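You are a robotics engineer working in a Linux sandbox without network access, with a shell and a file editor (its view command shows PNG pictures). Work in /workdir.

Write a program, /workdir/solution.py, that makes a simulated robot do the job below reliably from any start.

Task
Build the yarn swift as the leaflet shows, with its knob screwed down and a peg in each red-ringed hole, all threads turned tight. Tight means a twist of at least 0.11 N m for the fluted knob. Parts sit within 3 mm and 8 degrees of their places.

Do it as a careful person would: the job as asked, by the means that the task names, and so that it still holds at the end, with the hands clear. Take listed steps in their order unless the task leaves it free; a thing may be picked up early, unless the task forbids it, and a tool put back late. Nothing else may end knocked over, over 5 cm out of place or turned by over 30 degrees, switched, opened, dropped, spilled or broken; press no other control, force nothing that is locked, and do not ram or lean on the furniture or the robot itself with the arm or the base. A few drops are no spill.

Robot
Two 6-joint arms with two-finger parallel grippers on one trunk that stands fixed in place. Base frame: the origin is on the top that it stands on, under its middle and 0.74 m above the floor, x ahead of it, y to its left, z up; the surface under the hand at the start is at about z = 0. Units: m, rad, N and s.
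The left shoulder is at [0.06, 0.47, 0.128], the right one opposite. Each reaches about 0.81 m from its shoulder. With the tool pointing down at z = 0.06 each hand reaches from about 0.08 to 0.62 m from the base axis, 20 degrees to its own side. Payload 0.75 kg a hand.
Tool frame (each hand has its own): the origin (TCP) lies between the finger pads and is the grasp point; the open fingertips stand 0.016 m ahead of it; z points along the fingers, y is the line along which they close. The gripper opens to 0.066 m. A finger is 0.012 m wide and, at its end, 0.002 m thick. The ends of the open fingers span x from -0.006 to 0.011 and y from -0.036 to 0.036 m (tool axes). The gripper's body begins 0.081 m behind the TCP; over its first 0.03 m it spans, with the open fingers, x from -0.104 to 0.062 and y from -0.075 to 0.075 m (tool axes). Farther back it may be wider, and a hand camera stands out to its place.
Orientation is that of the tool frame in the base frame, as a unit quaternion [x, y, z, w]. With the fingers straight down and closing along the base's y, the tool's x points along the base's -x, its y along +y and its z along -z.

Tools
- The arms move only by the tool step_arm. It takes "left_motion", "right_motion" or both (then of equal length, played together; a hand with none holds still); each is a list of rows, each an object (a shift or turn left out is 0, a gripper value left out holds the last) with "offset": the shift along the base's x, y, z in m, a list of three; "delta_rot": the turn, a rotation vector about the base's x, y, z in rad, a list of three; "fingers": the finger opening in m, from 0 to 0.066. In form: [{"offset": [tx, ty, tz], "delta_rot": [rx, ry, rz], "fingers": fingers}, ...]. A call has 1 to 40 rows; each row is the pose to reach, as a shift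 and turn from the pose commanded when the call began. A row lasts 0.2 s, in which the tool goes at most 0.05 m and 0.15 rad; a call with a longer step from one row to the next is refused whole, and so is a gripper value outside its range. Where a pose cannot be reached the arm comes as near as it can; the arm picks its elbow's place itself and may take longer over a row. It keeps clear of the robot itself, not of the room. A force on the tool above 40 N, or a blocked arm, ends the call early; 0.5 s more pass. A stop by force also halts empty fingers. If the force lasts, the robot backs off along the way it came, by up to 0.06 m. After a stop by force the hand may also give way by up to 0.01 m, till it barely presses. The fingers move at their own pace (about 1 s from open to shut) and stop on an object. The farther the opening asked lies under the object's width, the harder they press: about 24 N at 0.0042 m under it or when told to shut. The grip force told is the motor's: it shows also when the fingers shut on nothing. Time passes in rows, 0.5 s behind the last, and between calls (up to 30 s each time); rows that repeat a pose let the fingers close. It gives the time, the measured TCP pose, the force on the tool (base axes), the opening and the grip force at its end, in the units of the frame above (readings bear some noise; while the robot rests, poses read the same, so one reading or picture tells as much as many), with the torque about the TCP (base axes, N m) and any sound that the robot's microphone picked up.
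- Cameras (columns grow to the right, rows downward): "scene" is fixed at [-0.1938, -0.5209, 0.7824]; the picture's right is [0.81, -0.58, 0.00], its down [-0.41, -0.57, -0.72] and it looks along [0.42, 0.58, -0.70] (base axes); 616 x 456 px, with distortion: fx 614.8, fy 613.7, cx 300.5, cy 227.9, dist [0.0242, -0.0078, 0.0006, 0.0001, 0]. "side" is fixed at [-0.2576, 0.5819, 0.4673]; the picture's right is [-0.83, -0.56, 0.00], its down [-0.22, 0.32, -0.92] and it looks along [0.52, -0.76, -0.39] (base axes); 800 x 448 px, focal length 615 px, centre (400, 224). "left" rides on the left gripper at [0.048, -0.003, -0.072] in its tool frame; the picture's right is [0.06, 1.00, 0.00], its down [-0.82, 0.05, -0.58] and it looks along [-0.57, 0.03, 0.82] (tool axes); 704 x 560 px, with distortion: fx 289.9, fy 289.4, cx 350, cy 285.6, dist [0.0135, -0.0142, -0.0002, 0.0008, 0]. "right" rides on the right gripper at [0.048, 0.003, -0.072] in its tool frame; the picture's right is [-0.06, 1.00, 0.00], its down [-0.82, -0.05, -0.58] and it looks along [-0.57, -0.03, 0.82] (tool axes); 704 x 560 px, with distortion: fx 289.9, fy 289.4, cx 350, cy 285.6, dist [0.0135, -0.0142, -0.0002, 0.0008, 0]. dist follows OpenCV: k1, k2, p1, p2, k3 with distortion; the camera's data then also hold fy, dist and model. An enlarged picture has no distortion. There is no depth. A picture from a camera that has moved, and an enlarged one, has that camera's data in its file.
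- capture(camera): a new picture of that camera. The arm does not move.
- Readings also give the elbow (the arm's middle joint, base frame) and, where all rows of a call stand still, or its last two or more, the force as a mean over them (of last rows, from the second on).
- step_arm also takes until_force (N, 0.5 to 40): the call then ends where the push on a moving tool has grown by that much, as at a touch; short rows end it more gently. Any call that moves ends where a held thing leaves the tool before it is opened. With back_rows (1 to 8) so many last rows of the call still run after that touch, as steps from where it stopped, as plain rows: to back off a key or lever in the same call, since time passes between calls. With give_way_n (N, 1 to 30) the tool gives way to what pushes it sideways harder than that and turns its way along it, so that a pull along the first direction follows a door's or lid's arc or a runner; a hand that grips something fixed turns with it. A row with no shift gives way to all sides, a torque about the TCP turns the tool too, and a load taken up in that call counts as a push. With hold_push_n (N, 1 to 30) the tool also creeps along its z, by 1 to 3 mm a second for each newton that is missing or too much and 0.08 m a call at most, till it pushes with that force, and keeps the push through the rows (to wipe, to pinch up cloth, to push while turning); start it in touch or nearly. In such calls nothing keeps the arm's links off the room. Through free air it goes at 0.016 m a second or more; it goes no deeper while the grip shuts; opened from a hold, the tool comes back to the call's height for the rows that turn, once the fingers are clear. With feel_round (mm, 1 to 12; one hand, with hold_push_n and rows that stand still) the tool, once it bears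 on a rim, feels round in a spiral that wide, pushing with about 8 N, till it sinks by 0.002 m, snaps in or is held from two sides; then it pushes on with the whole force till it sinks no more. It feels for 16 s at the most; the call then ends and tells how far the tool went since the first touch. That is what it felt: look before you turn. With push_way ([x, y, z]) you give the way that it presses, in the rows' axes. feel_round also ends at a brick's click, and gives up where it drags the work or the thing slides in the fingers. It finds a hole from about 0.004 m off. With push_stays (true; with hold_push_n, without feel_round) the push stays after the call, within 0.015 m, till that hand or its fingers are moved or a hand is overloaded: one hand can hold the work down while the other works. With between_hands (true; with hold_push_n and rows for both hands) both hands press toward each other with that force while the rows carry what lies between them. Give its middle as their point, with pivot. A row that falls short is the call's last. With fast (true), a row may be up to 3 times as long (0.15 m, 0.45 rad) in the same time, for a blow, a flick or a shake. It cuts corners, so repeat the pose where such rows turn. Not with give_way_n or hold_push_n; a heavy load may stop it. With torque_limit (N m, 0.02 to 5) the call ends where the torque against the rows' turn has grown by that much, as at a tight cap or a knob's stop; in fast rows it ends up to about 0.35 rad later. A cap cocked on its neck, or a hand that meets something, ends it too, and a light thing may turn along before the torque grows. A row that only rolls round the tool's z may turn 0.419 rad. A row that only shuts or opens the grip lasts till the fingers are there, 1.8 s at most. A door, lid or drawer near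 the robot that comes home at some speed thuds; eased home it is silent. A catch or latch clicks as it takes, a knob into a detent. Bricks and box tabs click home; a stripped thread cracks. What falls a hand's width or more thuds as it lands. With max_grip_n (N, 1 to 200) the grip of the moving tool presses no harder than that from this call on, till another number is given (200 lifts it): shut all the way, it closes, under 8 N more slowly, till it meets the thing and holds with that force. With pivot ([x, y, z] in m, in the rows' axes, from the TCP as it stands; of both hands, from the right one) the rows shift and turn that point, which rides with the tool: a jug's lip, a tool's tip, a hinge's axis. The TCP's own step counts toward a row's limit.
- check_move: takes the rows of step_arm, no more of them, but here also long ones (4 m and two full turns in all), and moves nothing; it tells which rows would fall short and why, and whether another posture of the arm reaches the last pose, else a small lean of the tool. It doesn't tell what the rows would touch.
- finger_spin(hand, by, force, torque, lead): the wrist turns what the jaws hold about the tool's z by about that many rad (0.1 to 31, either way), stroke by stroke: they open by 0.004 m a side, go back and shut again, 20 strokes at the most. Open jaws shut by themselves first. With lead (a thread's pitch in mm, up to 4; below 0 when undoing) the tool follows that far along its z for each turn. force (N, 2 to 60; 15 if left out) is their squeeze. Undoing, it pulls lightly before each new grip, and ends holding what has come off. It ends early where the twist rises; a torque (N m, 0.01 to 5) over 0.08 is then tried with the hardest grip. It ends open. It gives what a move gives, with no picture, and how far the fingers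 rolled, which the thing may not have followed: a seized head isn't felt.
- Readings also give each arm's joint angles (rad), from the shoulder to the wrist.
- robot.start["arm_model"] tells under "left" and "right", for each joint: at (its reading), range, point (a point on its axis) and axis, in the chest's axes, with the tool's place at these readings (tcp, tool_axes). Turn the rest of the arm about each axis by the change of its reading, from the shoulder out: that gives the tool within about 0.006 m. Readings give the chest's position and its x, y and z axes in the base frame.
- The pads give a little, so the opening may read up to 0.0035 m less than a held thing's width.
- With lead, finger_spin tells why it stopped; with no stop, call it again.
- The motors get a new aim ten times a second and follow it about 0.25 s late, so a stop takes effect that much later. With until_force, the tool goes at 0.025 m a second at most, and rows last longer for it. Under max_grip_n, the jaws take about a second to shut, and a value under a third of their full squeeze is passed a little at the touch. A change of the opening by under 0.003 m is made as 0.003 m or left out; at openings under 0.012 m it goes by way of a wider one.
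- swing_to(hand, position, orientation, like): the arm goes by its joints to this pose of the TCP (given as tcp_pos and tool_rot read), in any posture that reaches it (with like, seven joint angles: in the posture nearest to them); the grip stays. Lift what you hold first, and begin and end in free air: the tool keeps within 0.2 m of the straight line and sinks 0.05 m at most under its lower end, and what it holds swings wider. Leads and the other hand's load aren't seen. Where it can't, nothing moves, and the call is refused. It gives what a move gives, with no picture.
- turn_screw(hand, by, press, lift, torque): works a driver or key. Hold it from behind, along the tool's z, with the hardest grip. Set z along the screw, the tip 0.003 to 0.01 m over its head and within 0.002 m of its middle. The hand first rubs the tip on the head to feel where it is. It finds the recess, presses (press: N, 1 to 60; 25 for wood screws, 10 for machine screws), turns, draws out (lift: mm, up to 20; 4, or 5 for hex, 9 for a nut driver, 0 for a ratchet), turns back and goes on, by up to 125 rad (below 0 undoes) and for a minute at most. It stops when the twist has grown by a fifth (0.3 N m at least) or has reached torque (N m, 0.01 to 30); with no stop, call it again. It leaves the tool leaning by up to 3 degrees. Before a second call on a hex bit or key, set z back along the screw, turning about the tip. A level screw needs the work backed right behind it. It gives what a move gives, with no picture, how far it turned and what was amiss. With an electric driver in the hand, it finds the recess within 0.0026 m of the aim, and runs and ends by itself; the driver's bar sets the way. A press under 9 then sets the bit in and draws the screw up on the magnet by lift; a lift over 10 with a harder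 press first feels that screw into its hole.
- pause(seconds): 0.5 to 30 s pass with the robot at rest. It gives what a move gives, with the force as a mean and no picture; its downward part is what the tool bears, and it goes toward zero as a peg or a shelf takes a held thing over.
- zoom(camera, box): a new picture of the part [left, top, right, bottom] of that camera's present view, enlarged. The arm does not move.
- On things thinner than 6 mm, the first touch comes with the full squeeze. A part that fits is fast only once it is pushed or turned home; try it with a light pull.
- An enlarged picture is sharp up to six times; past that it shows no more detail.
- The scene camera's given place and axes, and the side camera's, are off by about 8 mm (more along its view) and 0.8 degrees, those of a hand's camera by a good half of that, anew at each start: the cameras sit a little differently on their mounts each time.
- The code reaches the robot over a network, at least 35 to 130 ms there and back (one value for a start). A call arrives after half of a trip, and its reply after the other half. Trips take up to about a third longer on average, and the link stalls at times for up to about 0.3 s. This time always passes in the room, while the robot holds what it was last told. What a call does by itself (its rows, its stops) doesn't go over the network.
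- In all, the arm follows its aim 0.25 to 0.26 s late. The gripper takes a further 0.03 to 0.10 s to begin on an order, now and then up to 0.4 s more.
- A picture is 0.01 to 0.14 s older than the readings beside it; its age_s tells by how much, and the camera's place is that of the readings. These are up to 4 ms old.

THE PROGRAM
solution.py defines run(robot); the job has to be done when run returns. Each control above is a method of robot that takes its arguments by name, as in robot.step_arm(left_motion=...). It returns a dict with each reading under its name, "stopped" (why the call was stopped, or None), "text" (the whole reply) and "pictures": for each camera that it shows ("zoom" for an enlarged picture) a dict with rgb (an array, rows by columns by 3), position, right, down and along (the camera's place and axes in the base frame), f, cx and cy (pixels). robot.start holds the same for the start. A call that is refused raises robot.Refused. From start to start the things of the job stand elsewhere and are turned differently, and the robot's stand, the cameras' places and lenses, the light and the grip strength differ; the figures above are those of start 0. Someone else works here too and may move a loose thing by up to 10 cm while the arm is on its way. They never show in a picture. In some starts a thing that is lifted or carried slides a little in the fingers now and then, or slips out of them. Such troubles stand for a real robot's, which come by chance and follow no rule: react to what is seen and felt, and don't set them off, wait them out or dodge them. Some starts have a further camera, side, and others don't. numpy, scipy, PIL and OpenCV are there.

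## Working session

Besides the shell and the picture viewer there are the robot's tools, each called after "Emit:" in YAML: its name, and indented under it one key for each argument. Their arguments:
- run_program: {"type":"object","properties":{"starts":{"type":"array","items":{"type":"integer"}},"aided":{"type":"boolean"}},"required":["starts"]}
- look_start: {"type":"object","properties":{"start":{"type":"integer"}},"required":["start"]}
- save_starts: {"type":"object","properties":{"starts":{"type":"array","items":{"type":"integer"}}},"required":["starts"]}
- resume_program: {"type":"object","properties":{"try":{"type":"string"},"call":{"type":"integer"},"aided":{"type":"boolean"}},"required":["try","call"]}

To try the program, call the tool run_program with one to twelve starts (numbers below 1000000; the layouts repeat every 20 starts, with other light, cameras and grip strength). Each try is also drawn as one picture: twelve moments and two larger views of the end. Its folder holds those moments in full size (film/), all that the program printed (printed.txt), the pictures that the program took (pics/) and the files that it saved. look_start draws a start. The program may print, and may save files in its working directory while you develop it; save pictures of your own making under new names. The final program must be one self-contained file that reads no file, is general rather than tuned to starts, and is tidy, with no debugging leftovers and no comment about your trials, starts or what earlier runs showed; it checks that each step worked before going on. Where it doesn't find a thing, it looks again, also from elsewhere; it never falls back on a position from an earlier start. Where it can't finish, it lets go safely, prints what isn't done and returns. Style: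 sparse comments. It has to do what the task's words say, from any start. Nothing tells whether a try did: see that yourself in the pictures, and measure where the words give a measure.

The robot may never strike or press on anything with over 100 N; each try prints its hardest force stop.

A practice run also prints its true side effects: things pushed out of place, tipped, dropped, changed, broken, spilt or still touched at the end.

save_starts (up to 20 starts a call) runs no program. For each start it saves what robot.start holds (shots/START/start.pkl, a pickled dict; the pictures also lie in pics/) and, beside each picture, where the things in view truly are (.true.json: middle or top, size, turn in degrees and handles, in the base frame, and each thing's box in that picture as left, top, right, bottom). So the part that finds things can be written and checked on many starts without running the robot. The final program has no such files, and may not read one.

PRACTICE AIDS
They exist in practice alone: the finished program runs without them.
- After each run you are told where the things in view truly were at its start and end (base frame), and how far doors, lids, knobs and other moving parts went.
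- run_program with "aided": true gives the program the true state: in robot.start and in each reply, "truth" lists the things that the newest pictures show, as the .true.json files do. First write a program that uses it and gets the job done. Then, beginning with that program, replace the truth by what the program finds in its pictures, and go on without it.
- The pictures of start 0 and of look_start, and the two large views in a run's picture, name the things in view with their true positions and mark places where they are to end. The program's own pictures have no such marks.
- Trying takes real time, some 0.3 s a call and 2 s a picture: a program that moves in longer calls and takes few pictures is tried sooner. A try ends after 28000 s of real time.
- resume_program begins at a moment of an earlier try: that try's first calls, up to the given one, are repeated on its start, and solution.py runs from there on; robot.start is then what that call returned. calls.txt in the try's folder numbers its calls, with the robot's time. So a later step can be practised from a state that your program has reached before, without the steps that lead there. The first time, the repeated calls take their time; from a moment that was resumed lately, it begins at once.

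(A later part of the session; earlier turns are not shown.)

```bash
cd /workdir && cat src/g_plan.py src/h_work.py
```

```text
from f_bench import *

# ---------------------------------------------------------------- planning grasps and ways


def lattice(low, high, step=12):
    axes = [np.linspace(a, b, int(math.ceil((b - a) / step)) + 1) for a, b in zip(low, high)]
    return np.stack(np.meshgrid(*axes), -1).reshape(-1, 3) * MM


BODY = np.vstack([lattice((-24, -78, -75), (24, 78, -75)), lattice((-24, -78, -102), (24, 78, -102), 26),
                  lattice((30, -11, -88), (66, 11, -66)), lattice((-118, -28, -110), (-30, 28, -110), 15),
                  lattice((-118, -28, -148), (-118, 28, -148), 28), lattice((-40, -40, -230), (40, 40, -130), 50)])
FINGER = np.vstack([lattice((x0, y0, z), (x1, y1, z)) for x0, x1, y0, y1, z in (
    (-3, 9, 0, 2, 16), (-6, 11, 0, 7, 5), (-11, 13, 1, 13, -8), (-18, 17, 4, 20, -24), (-29, 28, 4, 26, -42),
    (-24, 24, 5, 28, -60))])
HULLS = {BASE: np.array([heading(k * 15 * DEG) * 70 * MM for k in range(24)]),
         WASHER: lattice((-12, -12, 0), (12, 12, 0)), KNOB: lattice((-14, -14, 0), (14, 14, 0), 14),
         PEG: np.vstack([lattice((0, 0, 0), (0, 0, 0)), lattice((-7, -7, 14), (7, 7, 100), 15)]),
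         BROWN: lattice((-175, -13, 0), (175, 13, 16), 16), PALE: lattice((-175, -13, 0), (175, 13, 16), 16)}
ON_ITS_SIDE = pose((-PEG_HEIGHT / 2, 0, 9 * MM), rot(EY * math.pi / 2))


def hand_points(opening):
    finger = FINGER + EY * opening / 2
    return np.vstack([BODY, finger, finger * [1, -1, 1]])


def clearance(points, obstacles):
    return min(shape.distance(apply(back, points)).min() for shape, back in obstacles)


def grips(thing, upright=False):
    """Tool poses in the part's frame, each with a cost. A bar may be pinched high up, to clear the board's edge."""
    depth = {BASE: 39.0, WASHER: 1.0, KNOB: 5.0, PEG: 68.0}.get(thing.shape, 3.0) * MM
    if upright:
        yield pose([1.2 * MM, 0, depth + TIP[2]], DOWN), 0.0
        return
    if thing.lying:
        for tilt, height in product((-40, -45, 50, -50, 55, -55, 60, 75, -75, 90, -90, 110, -110), (68, 55, 80)):
            R = rot(-EY * tilt * DEG) @ DOWN
            tip = np.array([2.5 * np.sign(tilt), 0, height]) * MM
            yield pose(tip - R @ TIP, R), min((tilt / 40) ** 2, 3) + (height != 68)
        return
    shifts = {BROWN: (-27, -18, -9, 0, 9, 18, 27), PALE: (-38, -29, 29, 38)}.get(thing.shape, (0,))
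    ways = [(tilt, depth, 0) for tilt in (0, 10, 20, -10, -20) + (30, 40, -30) * (not thing.is_bar)]
    ways += [(0, 7 * MM, 8), (0, 10.5 * MM, 12)] * thing.is_bar
    for (tilt, depth, cost), shift in product(ways, shifts):
        R, pad = rot(-EY * tilt * DEG) @ DOWN, min(thing.height - depth, 20 * MM) / 2
        tip = depth + 5 * MM * abs(math.sin(tilt * DEG))
        p = np.array([shift * MM + (depth + pad - tip) * math.tan(tilt * DEG) * 0.7, 0, tip])
        cost += (tilt / 25) ** 2 * (1 if tilt > 0 else 1.5) + (shift / 40) ** 2 + (abs(shift) < 20) * thing.is_bar
        yield pose(p - R @ TIP, R), cost


Plan = namedtuple('Plan', 'cost hand grip start opening')
NO_PLAN = Plan(math.inf, None, None, None, None)


class Planner:
    """A goal is a pair: a function that gives the part's pose from what is known by now, and a cost."""

    def __init__(self, bench):
        self.bench = bench

    @staticmethod
    def strain(hand, T, rise):
        """How awkward it is to reach this pose, and as much higher; inf if the arm cannot."""
        stretch = hand.chain.stretch(shifted(T, EZ * rise))
        if stretch > 0.592 or T[2, 2] > -0.35:
            return math.inf
        low, high = hand.solve(T), hand.solve(shifted(T, EZ * rise))
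        if low is None or high is None or abs(low[5]) > 2.8:
            return math.inf
        return (max(stretch - 0.55, 0) / 0.025) ** 2 + (low[5] / 2.5) ** 2 + (T[2, 1] / 0.15) ** 2

    def crowding(self, T, opening, obstacles, rise):
        points = apply(T, hand_points(opening))
        if clearance(points, self.bench.ground()) < 0.3 * MM:
            return math.inf
        free = clearance(np.vstack([points, points + EZ * rise / 2]), obstacles)
        return math.inf if free < -0.5 * MM else (max(16 * MM - free, 0) / (6 * MM)) ** 2 + 20 * max(4 - free / MM, 0)

    def room(self, *poses):
        """How clear of all that is not part of the swift a bar is at these poses."""
        own = [thing for thing in self.bench.things if thing.is_bar or thing.rides_on(self.bench.base)]
        return clearance(np.vstack([apply(T, HULLS[BROWN]) for T in poses]), self.bench.obstacles(*own))

    def cramping(self, *poses):
        free = self.room(*poses)
        return math.inf if free < 0 else (max(14 * MM - free, 0) / (4 * MM)) ** 2

    def best(self, hand, poses, opening, obstacles, rise):
        """The cheapest of these (tool pose, cost) pairs, as (cost, number)."""
        ranked = sorted((self.strain(hand, T, rise) + cost, k) for k, (T, cost) in enumerate(poses))
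        best = (math.inf, None)
        for cost, k in ranked:
            if cost >= best[0]:
                break
            best = min(best, (cost + self.crowding(poses[k][0], opening, obstacles, rise), k), key=lambda b: b[0])
        return best

    @staticmethod
    def alike(thing):
        """Turns about the part's own z that leave it as it is."""
        count = 2 if thing.is_bar else 24
        return [flat_pose((0, 0, 0), 2 * math.pi * k / count) for k in range(count)]

    def landing(self, hand, thing, grip, goals, rise):
        """The cheapest goal for a part held this way, turned to suit the arm: (cost, goal function)."""
        goals = [(goal, cost + (self.cramping(goal()) if thing.is_bar else 0)) for goal, cost in goals]
        ways = list(product(goals, self.alike(thing)))
        poses = [(goal() @ turn @ grip, cost) for (goal, cost), turn in ways]
        cost, k = self.best(hand, poses, thing.width + 10 * MM, self.bench.obstacles(thing), rise)
        return cost, lambda: ways[k][0][0]() @ ways[k][1]

    def transfer(self, thing, goals, rise, upright=False):
        """The best way to take the part so that it can be brought to one of the goals."""
        obstacles, starts = self.bench.obstacles(thing), [thing.T @ turn for turn in self.alike(thing)]
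        openings = [(thing.width + (24 if thing.shape is PEG else 18) * MM, 0), (thing.width + 10 * MM, 6)]
        ways = [(cost + tight, grip, opening) for grip, cost in grips(thing, upright) for opening, tight in openings]
        best = NO_PLAN
        for (cost, grip, opening), hand in product(sorted(ways, key=lambda way: way[0]), self.bench.hands):
            if cost >= best.cost:
                break
            take, k = self.best(hand, [(T @ grip, 0) for T in starts], opening, obstacles, 50 * MM)
            if cost + take < best.cost:
                total = cost + take + self.landing(hand, thing, grip, goals, rise)[0]
                best = Plan(total, hand, grip, starts[k], opening) if total < best.cost else best
        return best

    def headroom(self, thing, bars):
        """How clear of these bars the part stays when it is lifted straight up."""
        points = apply(thing.T, HULLS[thing.shape])
        column = np.vstack([points + EZ * z for z in np.arange(20, 80, 8) * MM])
        return clearance(column, [(bar.shape, inv(bar.T)) for bar in bars] + [(STAND, np.eye(4))])

    def free_spots(self, thing):
        """Goals where the part can be put down: bare felt or table, and for a peg the empty holders."""
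        board, obstacles, spots = self.bench.board.T, self.bench.obstacles(thing), []
        attitude, yaws = np.eye(4), (90, 0, 30, -30) if thing.is_bar else (0,)
        if thing.shape is PEG:
            holders = [board @ pose(p) for p in HOLDERS]
            spots = [(lambda T=T: T, 0) for T in holders if clearance(apply(T, [EZ * 0.06]), obstacles) > 0]
            attitude, yaws = ON_ITS_SIDE, (130, 180, 230) * thing.lying
        for x, y, yaw in product(np.arange(-243, 140, 27), np.arange(-378, 380, 27), yaws):
            local = flat_pose((x * MM, y * MM, 0), yaw * DEG) @ attitude
            beyond = (np.abs(apply(local, HULLS[thing.shape])[:, :2]) - BOARD_REACH).max(1)
            on_felt = beyond.max() < (25 if thing.is_bar else -12) * MM
            T = board @ shifted(local, EZ * FELT_Z * on_felt)
            points = apply(T, HULLS[thing.shape])
            if on_felt or beyond.min() > 20 * MM and points[:, 0].min() > 0 and np.abs(points[:, 1]).max() < 0.45:
                free = clearance(np.vstack([points + EZ * z * MM for z in (8, 50, 70)]), obstacles)
                if free > 14 * MM:
                    spots.append((lambda T=T: T, (max(45 * MM - free, 0) / 0.015) ** 2 + 2 * (not on_felt)))
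        return spots

    def relay(self, thing, goals, rise, upright):
        """A free spot that the part can be moved to, and from there to a goal: (cost, plan, spot)."""
        middle = (thing.T[:3, 3] + 2 * goals[0][0]()[:3, 3]) / 3
        spots = sorted(self.free_spots(thing), key=lambda spot: spot[1] + (norm(spot[0]()[:3, 3] - middle) / 0.08) ** 2)
        best, tried = (math.inf, NO_PLAN, None), []
        for spot in spots:
            if len(tried) >= (8 if best[0] < 18 else 60):
                break
            if any(norm(gap(spot[0](), T) * [1, 1, 1, 0, 0, 0.07]) < (20 + len(tried)) * MM for T in tried):
                continue
            tried.append(spot[0]())
            with self.bench.supposing(thing, spot[0]()):
                onward = self.transfer(thing, goals, rise, upright).cost
            if onward < best[0]:
                plan = self.transfer(thing, [spot], 30 * MM)
                best = min(best, (onward + plan.cost, plan, spot), key=lambda b: b[0])
        return best

    def turning(self, bars, angle):
        """How best to lead the mounted bars round between loose fingers: (cost, hand, tool poses)."""
        bench, best = self.bench, (math.inf, None, None)
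        shares = np.linspace(0, 1, int(abs(angle) / (3 * DEG)) + 2)
        rooms = [self.room(*(bench.spin(angle * s) @ bar.T for bar in bars)) for s in shares]
        if min(rooms) < min(rooms[0] - MM, 6 * MM):
            return best
        ways = product((0, 20, -20, 35), bars, (-90, 90, -155, 155), (0, math.pi), bench.hands)
        for tilt, bar, radius, flip, hand in ways:
            R = rot(-EY * tilt * DEG) @ DOWN
            T = bar.T @ flat_pose((radius * MM, 0, 0), flip) @ pose(EZ * 4 * MM - R @ TIP, R)
            poses = [bench.spin(angle * s) @ T for s in shares]
            cost = (tilt / 25) ** 2 + max(self.strain(hand, P, 50 * MM) for P in poses[::4] + poses[-1:])
            if cost < best[0] and abs(hand.solve(poses[0])[5] - hand.solve(poses[-1])[5]) < abs(angle) + 1.5:
                for s in (0, 0.5, 1):
                    with bench.supposing(bench.brown, bench.spin(angle * s) @ bench.brown.T):
                        cost += self.crowding(bench.spin(angle * s) @ T, 44 * MM, bench.obstacles(bar), 40 * MM)
                best = min(best, (cost, hand, poses), key=lambda b: b[0])
        return best

    def route(self, hand, goal, opening=0.0):
        """Tool poses that lead clear of everything to the goal, if need be after a step out from under something."""
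        start, points = hand.aimed, hand_points(max(hand.width, opening))
        if hand.solve(goal) is None:
            raise Trouble('out of reach')
        if hand.held:
            points = np.vstack([points, apply(hand.grip, HULLS[hand.held.shape])])
        obstacles = self.bench.obstacles() + self.bench.ground()
        free = lambda T: clearance(apply(T, points), obstacles)
        for step in [np.zeros(3)] + [heading(k * 45 * DEG) * far * MM for far in (30, 60) for k in range(8)]:
            out = sweep(start, shifted(start, step), 10 * MM) if step.any() else []
            if all(hand.solve(T) is not None and free(T) > min(free(start) - MM, 4 * MM) for T in out):
                way = self.arch(hand, shifted(start, step), goal, free)
                if way:
                    return out + way
        raise Trouble('no free way')

    def arch(self, hand, start, goal, free):
        """The way up, across and down; None if there is none."""
        grip, q0, q1 = hand.grip if hand.held else np.eye(4), hand.solve(start), hand.solve(goal)
        q0 = hand.aim if q0 is None else q0
        turn = goal[:3, :3] @ start[:3, :3].T
        by_joints = (q1[0] - q0[0]) * hand.chain.axes[0, 2] + (q1[5] - q0[5]) * (hand.chain.frames(q0)[2][5, 2])
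        yaw = by_joints + wrap(math.atan2(turn[1, 0] - turn[0, 1], turn[0, 0] + turn[1, 1]) - by_joints)
        aside = np.cross(EZ, unit(goal[:3, 3] - start[:3, 3]))
        ways = product(np.arange(min(start[2, 3], goal[2, 3]), 0.27, 0.015), (0, -0.05, 0.05, -0.11, 0.11))
        open_above = lambda end, top: min(map(free, sweep(end, top, 8 * MM))) > min(free(end) - 3 * MM, MM)
        best = (4 * MM, None)
        for height, bend in sorted(ways, key=lambda way: way[0] + 0.7 * abs(way[1])):
            A, B = (self.raised(hand, T, height) for T in (start, goal))
            if min(free(A), free(B)) <= best[0]:
                continue
            across = [A] + [T @ inv(grip) for T in sweep(A @ grip, B @ grip, 18 * MM if bend else 25 * MM, yaw)]
            bows = bend * np.sin(np.linspace(0, math.pi, len(across))) ** 2
            across = [shifted(T, aside * bow) for T, bow in zip(across, bows)]
            margin = min(map(free, across))
            if margin <= best[0] or any(norm(gap(a, b)[:3]) > 45 * MM for a, b in zip(across, across[1:])):
                continue
            joints = [hand.solve(T) for T in across]
            if any(q is None for q in joints) or np.abs(np.diff(joints, axis=0)).max() > 0.5:
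                continue
            if open_above(start, A) and open_above(goal, B):
                up, down = (sweep(a, b, 20 * MM) if norm(gap(a, b)) > MM else [] for a, b in ((start, A), (B, goal)))
                best = (margin, up + across + [B] + down)
                if margin > 14 * MM:
                    break
        return best[1]

    @staticmethod
    def raised(hand, T, height):
        """T lifted to this height, and drawn toward the shoulder as far as the arm's reach demands."""
        if T[2, 3] >= height:
            return T
        T = shifted(T, EZ * (height - T[2, 3]))
        reach = apply(T, hand.chain.wrist) - hand.chain.shoulder
        excess = norm(reach[:2]) - math.sqrt(0.59 ** 2 - reach[2] ** 2)
        return shifted(T, -unit(reach * [1, 1, 0]) * max(excess, 0))
from g_plan import *

# ---------------------------------------------------------------- handling one part


def squared(thing, T):
    """The part's pose in the tool's frame once the pads have closed on it."""
    across = T[:3, 1] * np.sign(T[1, 1]) if thing.is_bar else unit(EY - T[1, 2] * T[:3, 2])
    T = pose(TIP, rot_between(across, EY)) @ pose(-TIP) @ T
    return shifted(T, -EY * T[1, 3])


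class Worker:
    def __init__(self, robot):
        self.robot, self.bench = robot, Bench(robot)
        self.planner = Planner(self.bench)

    def note(self, *words):
        pass

    @staticmethod
    def parked(hand):
        return pose([0.28, 0.52 * hand.side, 0.23], DOWN)

    def travel(self, hand, T, **options):
        for other in self.bench.hands:
            if other is not hand:
                self.park(other)
        self.move(hand, T, **options)

    def move(self, hand, T, **options):
        if hand.was_stopped:
            hand.swing(hand.lead(hand.aim))
        hand.trim = np.zeros(6)
        hand.follow(self.planner.route(hand, T, options.get('fingers', 0.0)), **options)

    def is_parked(self, hand):
        return norm(hand.reading[:3, 3] - self.parked(hand)[:3, 3]) < 0.03

    def park(self, hand):
        if not self.is_parked(hand):
            self.move(hand, hand.true(hand.chain.inverse(self.parked(hand))))
            hand.swing(self.parked(hand))

    def withdraw(self, hand, distance=45 * MM):
        """Backs out along the fingers, or up with a part."""
        T = hand.aimed
        way = -T[:3, 2] if not hand.held else EZ if hand.held.lying else hand.held.T[:3, 2]
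        for d in np.arange(distance, 0, -5 * MM):
            back = shifted(T, way * d)
            if hand.solve(back) is not None:
                return hand.go(back, 10 * MM)

    def confirm(self, hand, thing):
        """Looks, and makes sure that the thing, and what the hand holds, are about where they were."""
        bench, before = self.bench, thing.T
        items = bench.look(hand, thing)
        doubts = [other for other, item in items.items()
                  if item.missing and bench.anchored and other is not bench.board or
                  other in (thing, hand.held) and not item.found and item.shown > 25]
        for doubtful in doubts:
            if not items[doubtful].found:
                items = bench.look(hand, doubtful, doubtful.play(wide=True), bench.picture)
            if not items[doubtful].found and items[doubtful].shown > 25:
                if not doubtful.hand:
                    bench.lose(doubtful)
                raise Trouble(f'the {doubtful.name} is not where it was')
        return norm(thing.T[:3, 3] - before[:3, 3])

    def settle(self, hand, T, point, tolerance):
        """Hops until the point, given in the tool's frame, rests over its place for T."""
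        goal, up = hand.solve(T), hand.solve(shifted(T, EZ * 8 * MM))
        if goal is None or up is None:
            raise Trouble('out of reach')
        up = goal + np.where(up >= goal, 1, -1) * np.maximum(np.abs(up - goal), 0.012)
        for k in range(9):
            error = np.abs(apply(hand.pose, point) - apply(T, point))
            if norm(error[:2]) < tolerance * (1 + 0.1 * k) and error[2] < 2 * MM:
                return
            if k < 8:
                hand.trim += np.clip(0.5 * (goal - hand.q), -0.004, 0.004) * (k > 0)
                rise = [hand.aim + (up - hand.aim) * s for s in (0.6, 1)]
                hand.play([hand.lead(q) for q in rise + [up + (goal - up) * s for s in (0.35, 0.65, 0.9, 1, 1)]])
        if norm(error[:2]) > 4 * MM or error[2] > 6 * MM:
            raise Trouble('the hand does not come to rest in place')

    def straddle(self, hand, thing, grip, opening):
        """Brings the open fingers down round the thing, to the tool pose grip in its frame."""
        target = lambda: thing.T @ grip
        points = apply(thing.T, np.vstack([HULLS[thing.shape], EZ * thing.height]))
        tip = apply(target(), TIP)
        over = points[np.linalg.norm((points - tip)[:, :2], axis=1) < 50 * MM, 2].max() + 10 * MM - tip[2]
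        self.travel(hand, self.planner.raised(hand, target(), target()[2, 3] + over + 25 * MM), fingers=opening)
        if self.confirm(hand, thing) > 12 * MM:
            raise Trouble(f'the {thing.name} has been moved')
        hand.go(shifted(target(), EZ * over))
        self.confirm(hand, thing)
        self.settle(hand, shifted(target(), EZ * over), TIP, MM)
        hand.go(target(), 6 * MM)
        for _ in range(3):
            high = hand.pose[2, 3] - target()[2, 3]
            if high > 0.8 * MM:
                hand.go(shifted(hand.aimed, -EZ * min(high, 3 * MM)), 2 * MM)

    def take(self, thing, plan):
        hand, turn = plan.hand, inv(thing.T) @ plan.start
        self.note('take', thing, plan)
        self.straddle(hand, thing, turn @ plan.grip, plan.opening)
        self.grasp(hand, thing, thing.T @ turn)
        self.withdraw(hand, 25 * MM)
        self.confirm(hand, thing)

    @staticmethod
    def grasp(hand, thing, T):
        hand.set_fingers(0.0)
        hand.held, hand.grip, thing.hand, thing.on = thing, squared(thing, inv(hand.pose) @ T), hand, None
        thing.T = hand.pose @ hand.grip
        if not hand.holds(thing):
            raise Trouble(f'the fingers have missed the {thing.name}')

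    def carry(self, hand, goals, height):
        """Carries the held part to this height over the handiest goal, which it returns."""
        cost, goal = self.planner.landing(hand, hand.held, inv(hand.grip), goals, height + 5 * MM)
        if cost == math.inf:
            raise Trouble(f'the {hand.held.name} cannot be put in place as it is held')
        self.travel(hand, shifted(goal(), EZ * height) @ inv(hand.grip))
        return goal

    def miss(self, hand, goal):
        return hand.held.T[:3, 3] - goal[:3, 3]

    def hover(self, hand, goal, mate):
        """Brings the held part to rest at goal(), judged by the camera."""
        for _ in range(3):
            T = goal() @ inv(hand.grip)
            if norm(gap(T, hand.aimed)) > 12 * MM:
                hand.go(T, 8 * MM)
            self.settle(hand, T, hand.grip[:3, 3], 0.55 * MM)
            self.confirm(hand, mate)
            miss = self.miss(hand, goal())
            if norm(miss[:2]) < 0.8 * MM and abs(miss[2]) < 2.5 * MM:
                return

    def sink(self, hand, goal, height):
        """Lowers the held part to this height over its place; tells how high it is then."""
        hand.go(shifted(hand.aimed, -EZ * (self.miss(hand, goal())[2] - height)), 3.5 * MM)
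        self.bench.look(hand)
        self.note('sink', self.miss(hand, goal()))
        return self.miss(hand, goal())[2]

    def enter(self, hand, goal, mouth, mate):
        """Sets the part on its mate, which it meets at the height mouth over its place, till it goes in."""
        spots = lattice((-3, -3, 0), (3, 3, 0), 0.3)
        near = lambda offsets: np.exp(-(np.linalg.norm(offsets[..., :2], axis=-1) / MM) ** 4)
        belief = (1 + (spots ** 2).sum(1) / (1.6 * MM) ** 2) ** -3
        for _ in range(20):
            aside = spots[np.argmax(near(spots[:, None] - spots) @ belief)]
            self.hover(hand, lambda: shifted(goal(), aside + EZ * (mouth + 3 * MM)), mate)
            height = self.sink(hand, goal, mouth - 3 * MM)
            if mouth - 2.2 * MM < height < mouth - 0.6 * MM:
                height = self.sink(hand, goal, height - 2.5 * MM)
            if height < mouth - 2.2 * MM:
                return
            belief *= 1 - 0.8 * near(spots - self.miss(hand, goal()))
            hand.go(shifted(hand.aimed, EZ * 7 * MM))
        raise Trouble(f'the {hand.held.name} does not go in')

    def lower(self, hand, goal, height):
        """Lowers the part in short steps, down to this height or till it stalls; tells how high it is then."""
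        now = self.miss(hand, goal())[2]
        while now > height + 1.5 * MM:
            step = min(now - height, 12 * MM if now - height > 15 * MM else 5 * MM)
            before, now = now, self.sink(hand, goal, now - step)
            if before - now < 0.4 * step:
                break
        return now

    def insert(self, hand, goal, mouth, mate, height):
        """Enters the held part and lowers it, down to this height or at least well past the mouth."""
        self.enter(hand, goal, mouth, mate)
        if self.lower(hand, goal, height) > mouth - 9 * MM and self.lower(hand, goal, height) > mouth - 5 * MM:
            raise Trouble(f'the {hand.held.name} does not go in')

    def let_go(self, hand, slack):
        thing = hand.held
        thing.T = hand.pose @ hand.grip
        hand.set_fingers(min(thing.width + slack, OPEN))
        hand.held = thing.hand = None

    def put_down(self, hand, spots=None):
        """If the fingers reach below the part, it falls the last bit."""
        thing, spots = hand.held, spots or self.planner.free_spots(hand.held)
        for fall in np.array([0, 4, 10]) * MM:
            goals = [(lambda spot=spot: shifted(spot(), EZ * fall), cost) for spot, cost in spots]
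            if self.planner.landing(hand, thing, inv(hand.grip), goals, 33 * MM)[0] < math.inf:
                break
        goal = self.carry(hand, goals, 28 * MM)
        self.bench.look(hand)
        if thing.shape is PEG and not thing.lying:
            self.enter(hand, goal, STUB, thing)
        self.lower(hand, goal, -MM)
        self.let_go(hand, 14 * MM)
        level = rot_between(thing.T[:3, 2], goal()[:3, 2]) @ thing.T[:3, :3]
        thing.T = pose([*thing.T[:2, 3], goal()[2, 3] - fall], level)
        self.withdraw(hand)

    def set_down_here(self, hand):
        """Lowers the part where it is, till it stalls, and lets go."""
        below = flat_pose([*hand.held.T[:2, 3], 0])
        self.lower(hand, lambda: below, 0.0)
        self.let_go(hand, 14 * MM)
        self.withdraw(hand)
```

```bash
cd /workdir && cat src/e_hand.py src/f_bench.py
```

```text
from d_fit import *

# ---------------------------------------------------------------- one arm

DOWN = np.diag([-1.0, 1.0, -1.0])
OPEN = 66 * MM
TIP = np.array([3, 0, 16]) * MM


class Trouble(Exception):
    """A step went wrong and has to be taken up again."""


def between(A, B, s, yaw=None):
    """The pose a share s of the way from A to B, turning by yaw about the vertical."""
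    turn = B[:3, :3] @ A[:3, :3].T
    if yaw is None:
        yaw = math.atan2(turn[1, 0] - turn[0, 1], turn[0, 0] + turn[1, 1])
    lean = rotvec(rot(-EZ * yaw) @ turn)
    return pose(A[:3, 3] + s * (B[:3, 3] - A[:3, 3]), rot(EZ * yaw * s) @ rot(lean * s) @ A[:3, :3])


def sweep(A, B, pace=25 * MM, yaw=None):
    """Poses from A to B, one for each row, easing in and out."""
    turn = 2 * norm(gap(between(A, B, 0.5, yaw), A)[3:])
    rows = int(1.3 * max(norm(B[:3, 3] - A[:3, 3]) / pace, turn / 0.1)) + 2
    shares = np.arange(1, rows + 1) / rows
    return [between(A, B, s - 0.3 * math.sin(2 * math.pi * s) / (2 * math.pi), yaw) for s in shares]


class Hand:
    """Poses are true poses of the tool: the readings, corrected by what the hand's camera has shown."""
    FRICTION = np.array([5.3, 8.5, 9.1, 2.4, 2.5, 6.5]) * 1e-3
    SAG = np.array([0, 34, 35, 50, 30, 0]) * 1e-3
    DOUBT = np.r_[[0.03] * 6, 0.018, 0.018, 0.003, 0.004, 0.004, 0.02]

    def __init__(self, robot, name):
        self.robot, self.name, self.side = robot, name, 1 if name == 'left' else -1
        self.chain = Chain(robot.start['arm_model'][name], np.array(robot.start['chest position']))
        self.offsets, self.covariance = np.zeros(12), np.diag(self.DOUBT ** 2)
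        self.sightings, self.rest, self.rest_at = [], np.zeros(6), np.zeros(6)
        self.held, self.grip, self.was_stopped = None, None, True
        self.read(robot.start)
        self.command, self.drag, self.trim = self.reading, np.zeros(6), np.zeros(6)
        self.aim = self.q
        picture = Picture(robot.start['pictures'][name])
        picture.pose = inv(self.reading) @ picture.given
        fingers = Item(fingers_shape(self.width), np.eye(4))
        self.mount = Fit([picture], [fingers], spread(4, 0.35)).search().refine().camera

    def read(self, reply):
        own = lambda key: reply[f'{self.name}_{key}']
        self.reading = pose(own('tcp_pos'), Rotation.from_quat(own('tool_rot')).as_matrix())
        self.q = self.chain.polish(self.reading, np.array(own('joint angles'))[Chain.JOINTS])
        self.width, self.twist = own('gripper_width'), own('torque')[2]
        return reply

    @property
    def pose(self):
        return self.true(self.q)

    def modelled(self, q):
        """The pose by the joint offsets and the stand's offset, and its derivative by these."""
        T, J = self.chain.jacobian(q + self.offsets[:6])
        T = pose(self.offsets[6:9], rot(self.offsets[9:])) @ T
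        by_stand = np.eye(6)
        by_stand[:3, 3:] = np.cross(np.eye(3), T[:3, 3]).T
        return T, np.c_[J, by_stand]

    def nearby(self, q):
        return self.rest * math.exp(-0.5 * norm((q - self.rest_at) / [0.3, 0.4, 0.5, 1, 1, 2]) ** 2)

    def true(self, q):
        return moved(self.modelled(q)[0], self.nearby(q))

    def solve(self, T):
        """The joint readings at which the tool truly has this pose, or None."""
        stand = inv(pose(self.offsets[6:9], rot(self.offsets[9:])))
        q = self.chain.inverse(stand @ T)
        if q is None:
            return None
        q = self.chain.polish(stand @ moved(T, -self.nearby(q - self.offsets[:6])), q) - self.offsets[:6]
        low, high = self.chain.limits.T
        if q[2] < self.chain.straight + 0.14 or np.any(q < low + 0.05) or np.any(q > high - 0.05):
            return None
        return q

    def learn(self, T, covariance):
        """Takes in that the tool was seen at T."""
        self.sightings = self.sightings[-24:] + [(self.q, T, covariance)]
        self.refit()

    def refit(self):
        for _ in range(2):
            information = np.diag(self.DOUBT ** -2.0)
            pull = -information @ self.offsets
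            for q, seen, unsure in self.sightings:
                model, H = self.modelled(q)
                weight = np.linalg.inv(unsure + H[:, :6] @ H[:, :6].T * 0.004 ** 2 + np.diag([1e-6] * 3 + [1e-5] * 3))
                information += H.T @ weight @ H
                pull += H.T @ weight @ gap(seen, model)
            self.covariance = np.linalg.inv(information)
            self.offsets = self.offsets + self.covariance @ pull
        for q, seen, _ in self.sightings[-1:]:
            self.rest, self.rest_at = gap(seen, self.modelled(q)[0]), q

    def camera_spread(self):
        T, H = self.modelled(self.q)
        tool = H @ self.covariance @ H.T + np.diag([2 * MM] * 3 + [0.4 * DEG] * 3) ** 2
        lever = np.eye(6)
        lever[:3, 3:] = np.cross(np.eye(3), T[:3, :3] @ self.mount[:3, 3]).T
        return lever @ np.linalg.cholesky(tool)

    def picture(self):
        picture = Picture(self.robot.capture(camera=self.name)['pictures'][self.name])
        picture.pose = self.pose @ self.mount
        return picture

    def fingers(self):
        return Item(fingers_shape(self.width), self.pose, rides=True, unseen=True)

    def sag(self, q):
        T, points, axes = self.chain.frames(q)
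        return self.SAG * np.cross(axes, np.array([points[4]] * 3 + [T[:3, 3]] * 3) - points)[:, 2]

    def lead(self, q):
        """The pose to command so that the soft joints come to q."""
        self.drag = np.clip(self.drag + (q - self.aim) / 0.002, -1, 1)
        self.aim = q
        return self.chain.forward(q + self.sag(q) + self.FRICTION * self.drag + self.trim)

    def heed(self, reply):
        if self.read(reply)['stopped']:
            self.aim, self.drag, self.trim = self.q, np.zeros(6), np.zeros(6)
            self.command, self.was_stopped = self.lead(self.q), True
            raise Trouble(reply['stopped'])

    def play(self, commands, **options):
        fingers = {'fingers': options.pop('fingers')} if 'fingers' in options else {}
        for first in range(0, len(commands), 40):
            part = commands[first:first + 40]
            rows = [{'offset': d[:3].tolist(), 'delta_rot': d[3:].tolist(), **fingers}
                    for d in (gap(T, self.command) for T in part)]
            self.heed(self.robot.step_arm(**{self.name + '_motion': rows}, **options))
            self.command = part[-1]

    def follow(self, poses, **options):
        joints = [self.solve(T) for T in poses]
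        if any(q is None for q in joints):
            raise Trouble('out of reach')
        self.play([self.lead(q) for q in joints + joints[-1:]], **options)

    @property
    def aimed(self):
        return self.true(self.aim)

    def go(self, T, pace=20 * MM, **options):
        self.follow(sweep(self.aimed, T, pace), **options)

    def swing(self, T):
        """Goes to a nearby pose in the readings' terms; the command is then known exactly."""
        q = self.chain.inverse(T)
        if q is None:
            raise Trouble('out of reach')
        self.heed(self.robot.swing_to(hand=self.name, position=T[:3, 3].tolist(), like=np.insert(q, 2, 0).tolist(),
                                      orientation=Rotation.from_matrix(T[:3, :3]).as_quat().tolist()))
        self.command, self.aim, self.drag, self.trim = T, self.q, np.zeros(6), np.zeros(6)
        self.was_stopped = False

    @property
    def stretched(self):
        return self.q[2] < self.chain.straight + 0.15

    def bend_elbow(self):
        """A stretched elbow may fold the wrong way; while the wrist stays at its stop, it cannot."""
        tip = np.eye(6)[4] * (self.chain.limits[4, 1] - self.q[4])
        bend = np.array([0, -0.5, 1, 0, 0, 0]) * (self.chain.straight + 0.5 - self.q[2])
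        way = [self.q + tip * min(k / 4, 1) + bend * max(k - 4, 0) / 8 for k in range(1, 13)]
        self.command = self.reading
        self.play([self.chain.forward(q) for q in way])
        if self.stretched:
            raise Trouble(f'the {self.name} elbow does not bend')

    def glide(self, T):
        """Goes straight to a pose in the readings' terms."""
        if self.stretched:
            self.bend_elbow()
        self.play(sweep(self.command, T, 30 * MM))
        self.swing(T)

    @property
    def rolled(self):
        return self.aim[5] * self.chain.sense

    def holds(self, thing):
        return abs(self.width - thing.width + 1.5 * MM) < 4 * MM

    def roll(self, angle, drop=0.0, step=0.13, **options):
        """Turns the wrist clockwise, as seen from behind, while the tool sinks by drop."""
        start, d = self.aim, np.linalg.solve(self.chain.jacobian(self.aim)[1], np.r_[0, 0, -drop, 0, 0, 0])
        d[5], rows = angle * self.chain.sense, int(abs(angle) / step) + 1
        self.play([self.lead(start + d * min(k / rows, 1)) for k in range(1, rows + 2)], **options)

    def set_fingers(self, opening, **options):
        self.play([self.command] * 2, fingers=opening, **options)
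from e_hand import *

# ---------------------------------------------------------------- what stands where

LEAFLET = Shape().hull([(x, y, z) for x, z in ((173, 0), (330, 270), (400, 270), (400, 0)) for y in (-290, 290)])
LEAFLET.box((350, -900, 0), (500, 900, 900), False)
STAND = Shape().lathe([(48, 0), (48, 85)]).box((-400, -30, 0), (25, 30, 700), False)
STAND.box((-60, 375, 0), (155, 565, 25), False).box((-60, -565, 0), (155, -375, 25), False)
STAND.box((0, 410, 0), (120, 530, 170), False).box((0, -530, 0), (120, -410, 170), False)
TABLE = Shape().box((-900, -900, -100), (900, 900, 0), False)
SLAB, BLOCKS = Shape().box((-165, -260, 0), (165, 260, 9), False), Shape()
BLOCKS.solids = BOARD.solids[1:]


class Thing:
    """A part of the kit. Once it is built in, it sits on another one."""

    def __init__(self, name, shape, height, width, tint):
        """width: where it is gripped; tint: the ranges of green/red and blue/green."""
        self.name, self.shape, self.height, self.width = name, shape, height, width * MM
        self.tint = np.array(tint)
        self.T, self.lost, self.on, self.hand = None, True, None, None

    def tinted(self, rgb):
        ratios = (rgb[..., 1:] + 1) / (rgb[..., :2] + 1)
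        return np.all((ratios > self.tint[:, 0]) & (ratios < self.tint[:, 1]), axis=-1)

    @property
    def known(self):
        return not self.lost and (self.on is None or self.on.known)

    @property
    def lying(self):
        return tilt_of(self.T) > 50 * DEG

    @property
    def is_bar(self):
        return self.shape in (BROWN, PALE)

    @property
    def slack(self):
        """How high over its place it may seem to be when it is home."""
        return (6 if self.shape in (PEG, KNOB) else 2.5) * MM

    def rides_on(self, other):
        return self is other or self.on is not None and self.on.rides_on(other)

    def play(self, wide=False):
        """How far it may be from where it was last seen."""
        k = 4 if wide else 1
        if self.hand:
            tool = self.hand.pose
            return spread((2.5 * k, 0.6, 2 * k), (1.5, 3 * k, 1.5 * k), tool, apply(tool, TIP) - self.T[:3, 3])
        if self.shape is BOARD:
            return None
        if self.on and self.is_bar:
            return spread((0.3, 0.3, 0.5), (0.7, 0.7, 2 * k if self.shape is BROWN else 0.5))
        if self.on:
            return spread((0.3, 0.3, 0.7 * k), (0.7, 0.7, 0))
        if self.is_bar:
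            return spread((2 * k, 2 * k, 0.7 * k), (2 * k, 0.3 * k, k), rot(EZ * yaw_of(self.T)))
        if tilt_of(self.T) > 6 * DEG:
            return spread((2 * k, 2 * k, 0.7 * k), 1.5 * k, lever=self.T[:3, 2] * self.height / 2)
        if self.shape is PEG:
            return spread((0.8 * k, 0.8 * k, 0.1), (1, 1, 0))
        return spread((2 * k, 2 * k, 0.1), 0)


class Bench:
    def __init__(self, robot):
        self.robot = robot
        self.hands = [Hand(robot, 'left'), Hand(robot, 'right')]
        self.board = Thing('board', BOARD, FELT_Z, 330, ((1.03, 1.7), (0.6, 0.96)))
        self.base = Thing('base', BASE, SPINDLE_TOP, 8, ((0.5, 0.92), (0.55, 1.0)))
        self.washer = Thing('washer', WASHER, WASHER_HEIGHT, 30, ((0.55, 1.0), (0.1, 0.6)))
        self.brown = Thing('brown bar', BROWN, BAR_HEIGHT, 26, ((0.45, 0.745), (0.5, 0.92)))
        self.pale = Thing('pale bar', PALE, BAR_HEIGHT, 26, ((0.7, 1.03), (0.6, 0.98)))
        self.knob = Thing('knob', KNOB, KNOB_HEIGHT, 35, ((0.5, 0.9), (0.6, 0.97)))
        self.pegs = [Thing('peg', PEG, PEG_HEIGHT, 14, ((0.62, 1.08), (0.55, 1.1))) for _ in range(4)]
        self.things = [self.board, self.base, self.brown, self.pale, self.washer, self.knob] + self.pegs
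        self.picture, self.fit, self.anchored = None, None, False

    @property
    def mounted(self):
        return [bar for bar in (self.brown, self.pale) if bar.on]

    def on_spindle(self, height, yaw=0.0):
        return flat_pose(self.base.T[:3, 3] + EZ * height, yaw)

    @staticmethod
    def hole(bar, along):
        return flat_pose(apply(bar.T, [along, 0, BAR_HEIGHT - STUB]))

    def put(self, thing, T):
        """Notes a new pose for the thing and for all that sits on it."""
        for other in self.things:
            if other is not thing and other.rides_on(thing):
                other.T = T @ inv(thing.T) @ other.T
        thing.T = T

    @contextmanager
    def supposing(self, thing, T):
        was = [other.T for other in self.things]
        self.put(thing, T)
        try:
            yield
        finally:
            for other, old in zip(self.things, was):
                other.T = old

    def lose(self, thing):
        """A built-in part that has gone from its place tells that the cross has turned, or the base has moved."""
        if thing is self.washer and self.mounted:
            thing = self.base
        if thing.is_bar and thing.on:
            thing = self.brown
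        thing.lost = True
        if thing is self.base and self.mounted:
            self.brown.lost = True

    def recentre(self):
        """Shifts the map so that the robot stands at its origin, as both hands have found it."""
        offset = np.mean([hand.offsets[6:] for hand in self.hands], axis=0) * [1, 1, 0, 0, 0, 1]
        back = inv(moved(np.eye(4), offset))
        for thing in self.things:
            if thing.T is not None:
                thing.T = back @ thing.T
        for hand in self.hands:
            hand.offsets[6:] -= offset
            hand.sightings = [(q, back @ T, covariance) for q, T, covariance in hand.sightings]
            hand.refit()

    def items(self, hand=None):
        items = {thing: Item(thing.shape, thing.T, thing.play(), rides=thing.hand is not None)
                 for thing in self.things if thing.known and thing.hand in (None, hand)}
        for thing, item in items.items():
            item.parent = items.get(thing.on)
        return items

    @staticmethod
    def in_fingers(hand, picture, loose):
        """Fits the held part: it is where it was, unless the picture clearly shows it elsewhere."""
        picture.pose, hand.held.T = hand.pose @ hand.mount, hand.pose @ hand.grip
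        stays = Item(hand.held.shape, hand.held.T, hand.held.play(), rides=True)
        slid = Item(hand.held.shape, hand.held.T, stays.loose if loose is None else loose, rides=True)
        Fit([picture], [stays, hand.fingers()]).refine((1.3, 1, 1))
        Fit([picture], [slid, hand.fingers()]).search(slid).refine()
        item = slid if slid.support > stays.support + 0.08 else stays
        if item.found:
            hand.grip = inv(hand.pose) @ item.T
        hand.held.T = hand.pose @ hand.grip
        return item

    def fitted(self, hand, picture, focus, loose, lead=(), singly=()):
        """Seeks the camera by the things in lead, or by all, then the focus and the things in singly each by itself."""
        picture.pose = hand.pose @ hand.mount
        items = self.items(hand)
        if hand.held:
            items[hand.held] = Item(hand.held.shape, hand.held.T, rides=True, unseen=True)
        standing = [thing for thing in items if not thing.hand]
        if loose is not None and focus in standing:
            items[focus].loose = loose
        fit = Fit([picture], [*items.values(), hand.fingers()], hand.camera_spread())
        fit.search(by=[items[thing] for thing in lead or standing if loose is None or thing is not focus])
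        for thing in standing:
            if thing is focus or thing in singly:
                fit.search(items[thing])
        return fit.refine(), items

    def look(self, hand, focus=None, loose=None, picture=None):
        """Fits the hand's picture: corrects the hand's pose, its hold and the things in view."""
        self.picture = picture = picture or hand.picture()
        held = hand.held and self.in_fingers(hand, picture, loose if focus is hand.held else None)
        fit, items = self.fitted(hand, picture, focus, loose)
        seen = [thing for thing, item in items.items() if item.shown > 25 and (loose is None or thing is not focus)]
        if fit.support < 0.87 and len(seen) > 1:
            lead = max(seen, key=lambda thing: items[thing].shown * (3 if thing is focus else 1))
            singly = [thing for thing in seen if not thing.on and thing not in (lead, self.board)]
            second = self.fitted(hand, picture, focus, loose, [lead], singly)
            fit, items = second if second[0].support > fit.support + 0.03 else (fit, items)
        picture.pose = fit.camera
        if held:
            items[hand.held].support, items[hand.held].shown = held.support, held.shown
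        self.anchored = sum(item.support * item.shown for item in items.values() if item.found and not item.rides) > 50
        if self.anchored:
            tool, lever = fit.camera @ inv(hand.mount), np.eye(6)
            lever[:3, 3:] = np.cross(np.eye(3), tool[:3, 3] - fit.camera[:3, 3]).T
            hand.learn(tool, lever @ fit.camera_covariance() @ lever.T)
            for thing, item in items.items():
                if item.found and not thing.hand:
                    self.put(thing, item.T)
        if hand.held:
            hand.held.T = hand.pose @ hand.grip
        self.fit = fit
        return items

    def obstacles(self, *but):
        found = [(thing.shape, inv(thing.T)) for thing in self.things[1:]
                 if thing.known and not thing.hand and thing not in but]
        return found + [(BLOCKS, inv(self.board.T)), (LEAFLET, inv(self.board.T)), (STAND, np.eye(4))]

    def ground(self):
        return [(SLAB, inv(self.board.T)), (TABLE, np.eye(4))]

    def spin(self, angle):
        """The turn about the spindle."""
        return self.base.T @ flat_pose((0, 0, 0), angle) @ inv(self.base.T)
```

```bash
cd /workdir && ls runs | wc -l && ls runs | tail -30 && ls runs/060_start3014 && cat runs/060_start3014/printed.txt | head -30 && grep -l -i "slip\|left the\|leaves" runs/*/printed.txt | wc -l && grep -h "Starting over" runs/0[45]*/printed.txt runs/060*/printed.txt | sed 's/[0-9.]\+/N/g' | sort | uniq -c | sort -rn | head -40
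```

```text
239
058_start1044
058_start2011
058_start2016
058_start2019
058_start2073
058_start2084
059_start3000
059_start3001
059_start3002
059_start3003
059_start3004
059_start3005
059_start3006
059_start3007
059_start3008
059_start3009
059_start3010
059_start3011
060_start3012
060_start3013
060_start3014
060_start3015
060_start3016
060_start3017
060_start3018
060_start3019
060_start3020
060_start3021
060_start3024
060_start3027
calls.txt
film
film.png
pics
printed.txt
solution.py
Starting over from here: stopped in row 11 (left hand): the held thing left the tool; the commanded pose is now the measured one
Starting over from here: not found: brown bar
Starting over from here: not found: brown bar
Starting over from here: not found: brown bar
Starting over from here: not found: brown bar
Starting over from here: not found: brown bar
Not done: brown bar on the washer
Not done: pale bar across the brown one
Not done: knob on the thread
Not done: knob turned tight
Not done: a peg in a red-ringed hole
Not done: a peg in a red-ringed hole
Not done: a peg in a red-ringed hole
Not done: a peg in a red-ringed hole
32
      6 Starting over from here: the knob is not where it was
      6 Starting over from here: stopped in row N (left hand): the held thing left the tool; the commanded pose is now the measured one
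      5 Starting over from here: not found: brown bar
      4 Starting over from here: the knob sits askew in the fingers
      4 Starting over from here: stopped in row N (right hand): the held thing left the tool; the commanded pose is now the measured one
      4 Starting over from here: stopped in row N (left hand): the arm was blocked; the commanded pose is now the measured one
      2 Starting over from here: the pale bar is out of reach
      2 Starting over from here: the brown bar is not where it was
      2 Starting over from here: row N steps farther than a row can; nothing moved
      1 Starting over from here: the washer is not where it was
      1 Starting over from here: the peg does not go in
      1 Starting over from here: the pale bar is not where it was
      1 Starting over from here: the knob has been moved
      1 Starting over from here: stopped in row N (left hand): the force on the tool passed its limit at N N (the readings are from after the stop); the commanded pose is now the measured one
```

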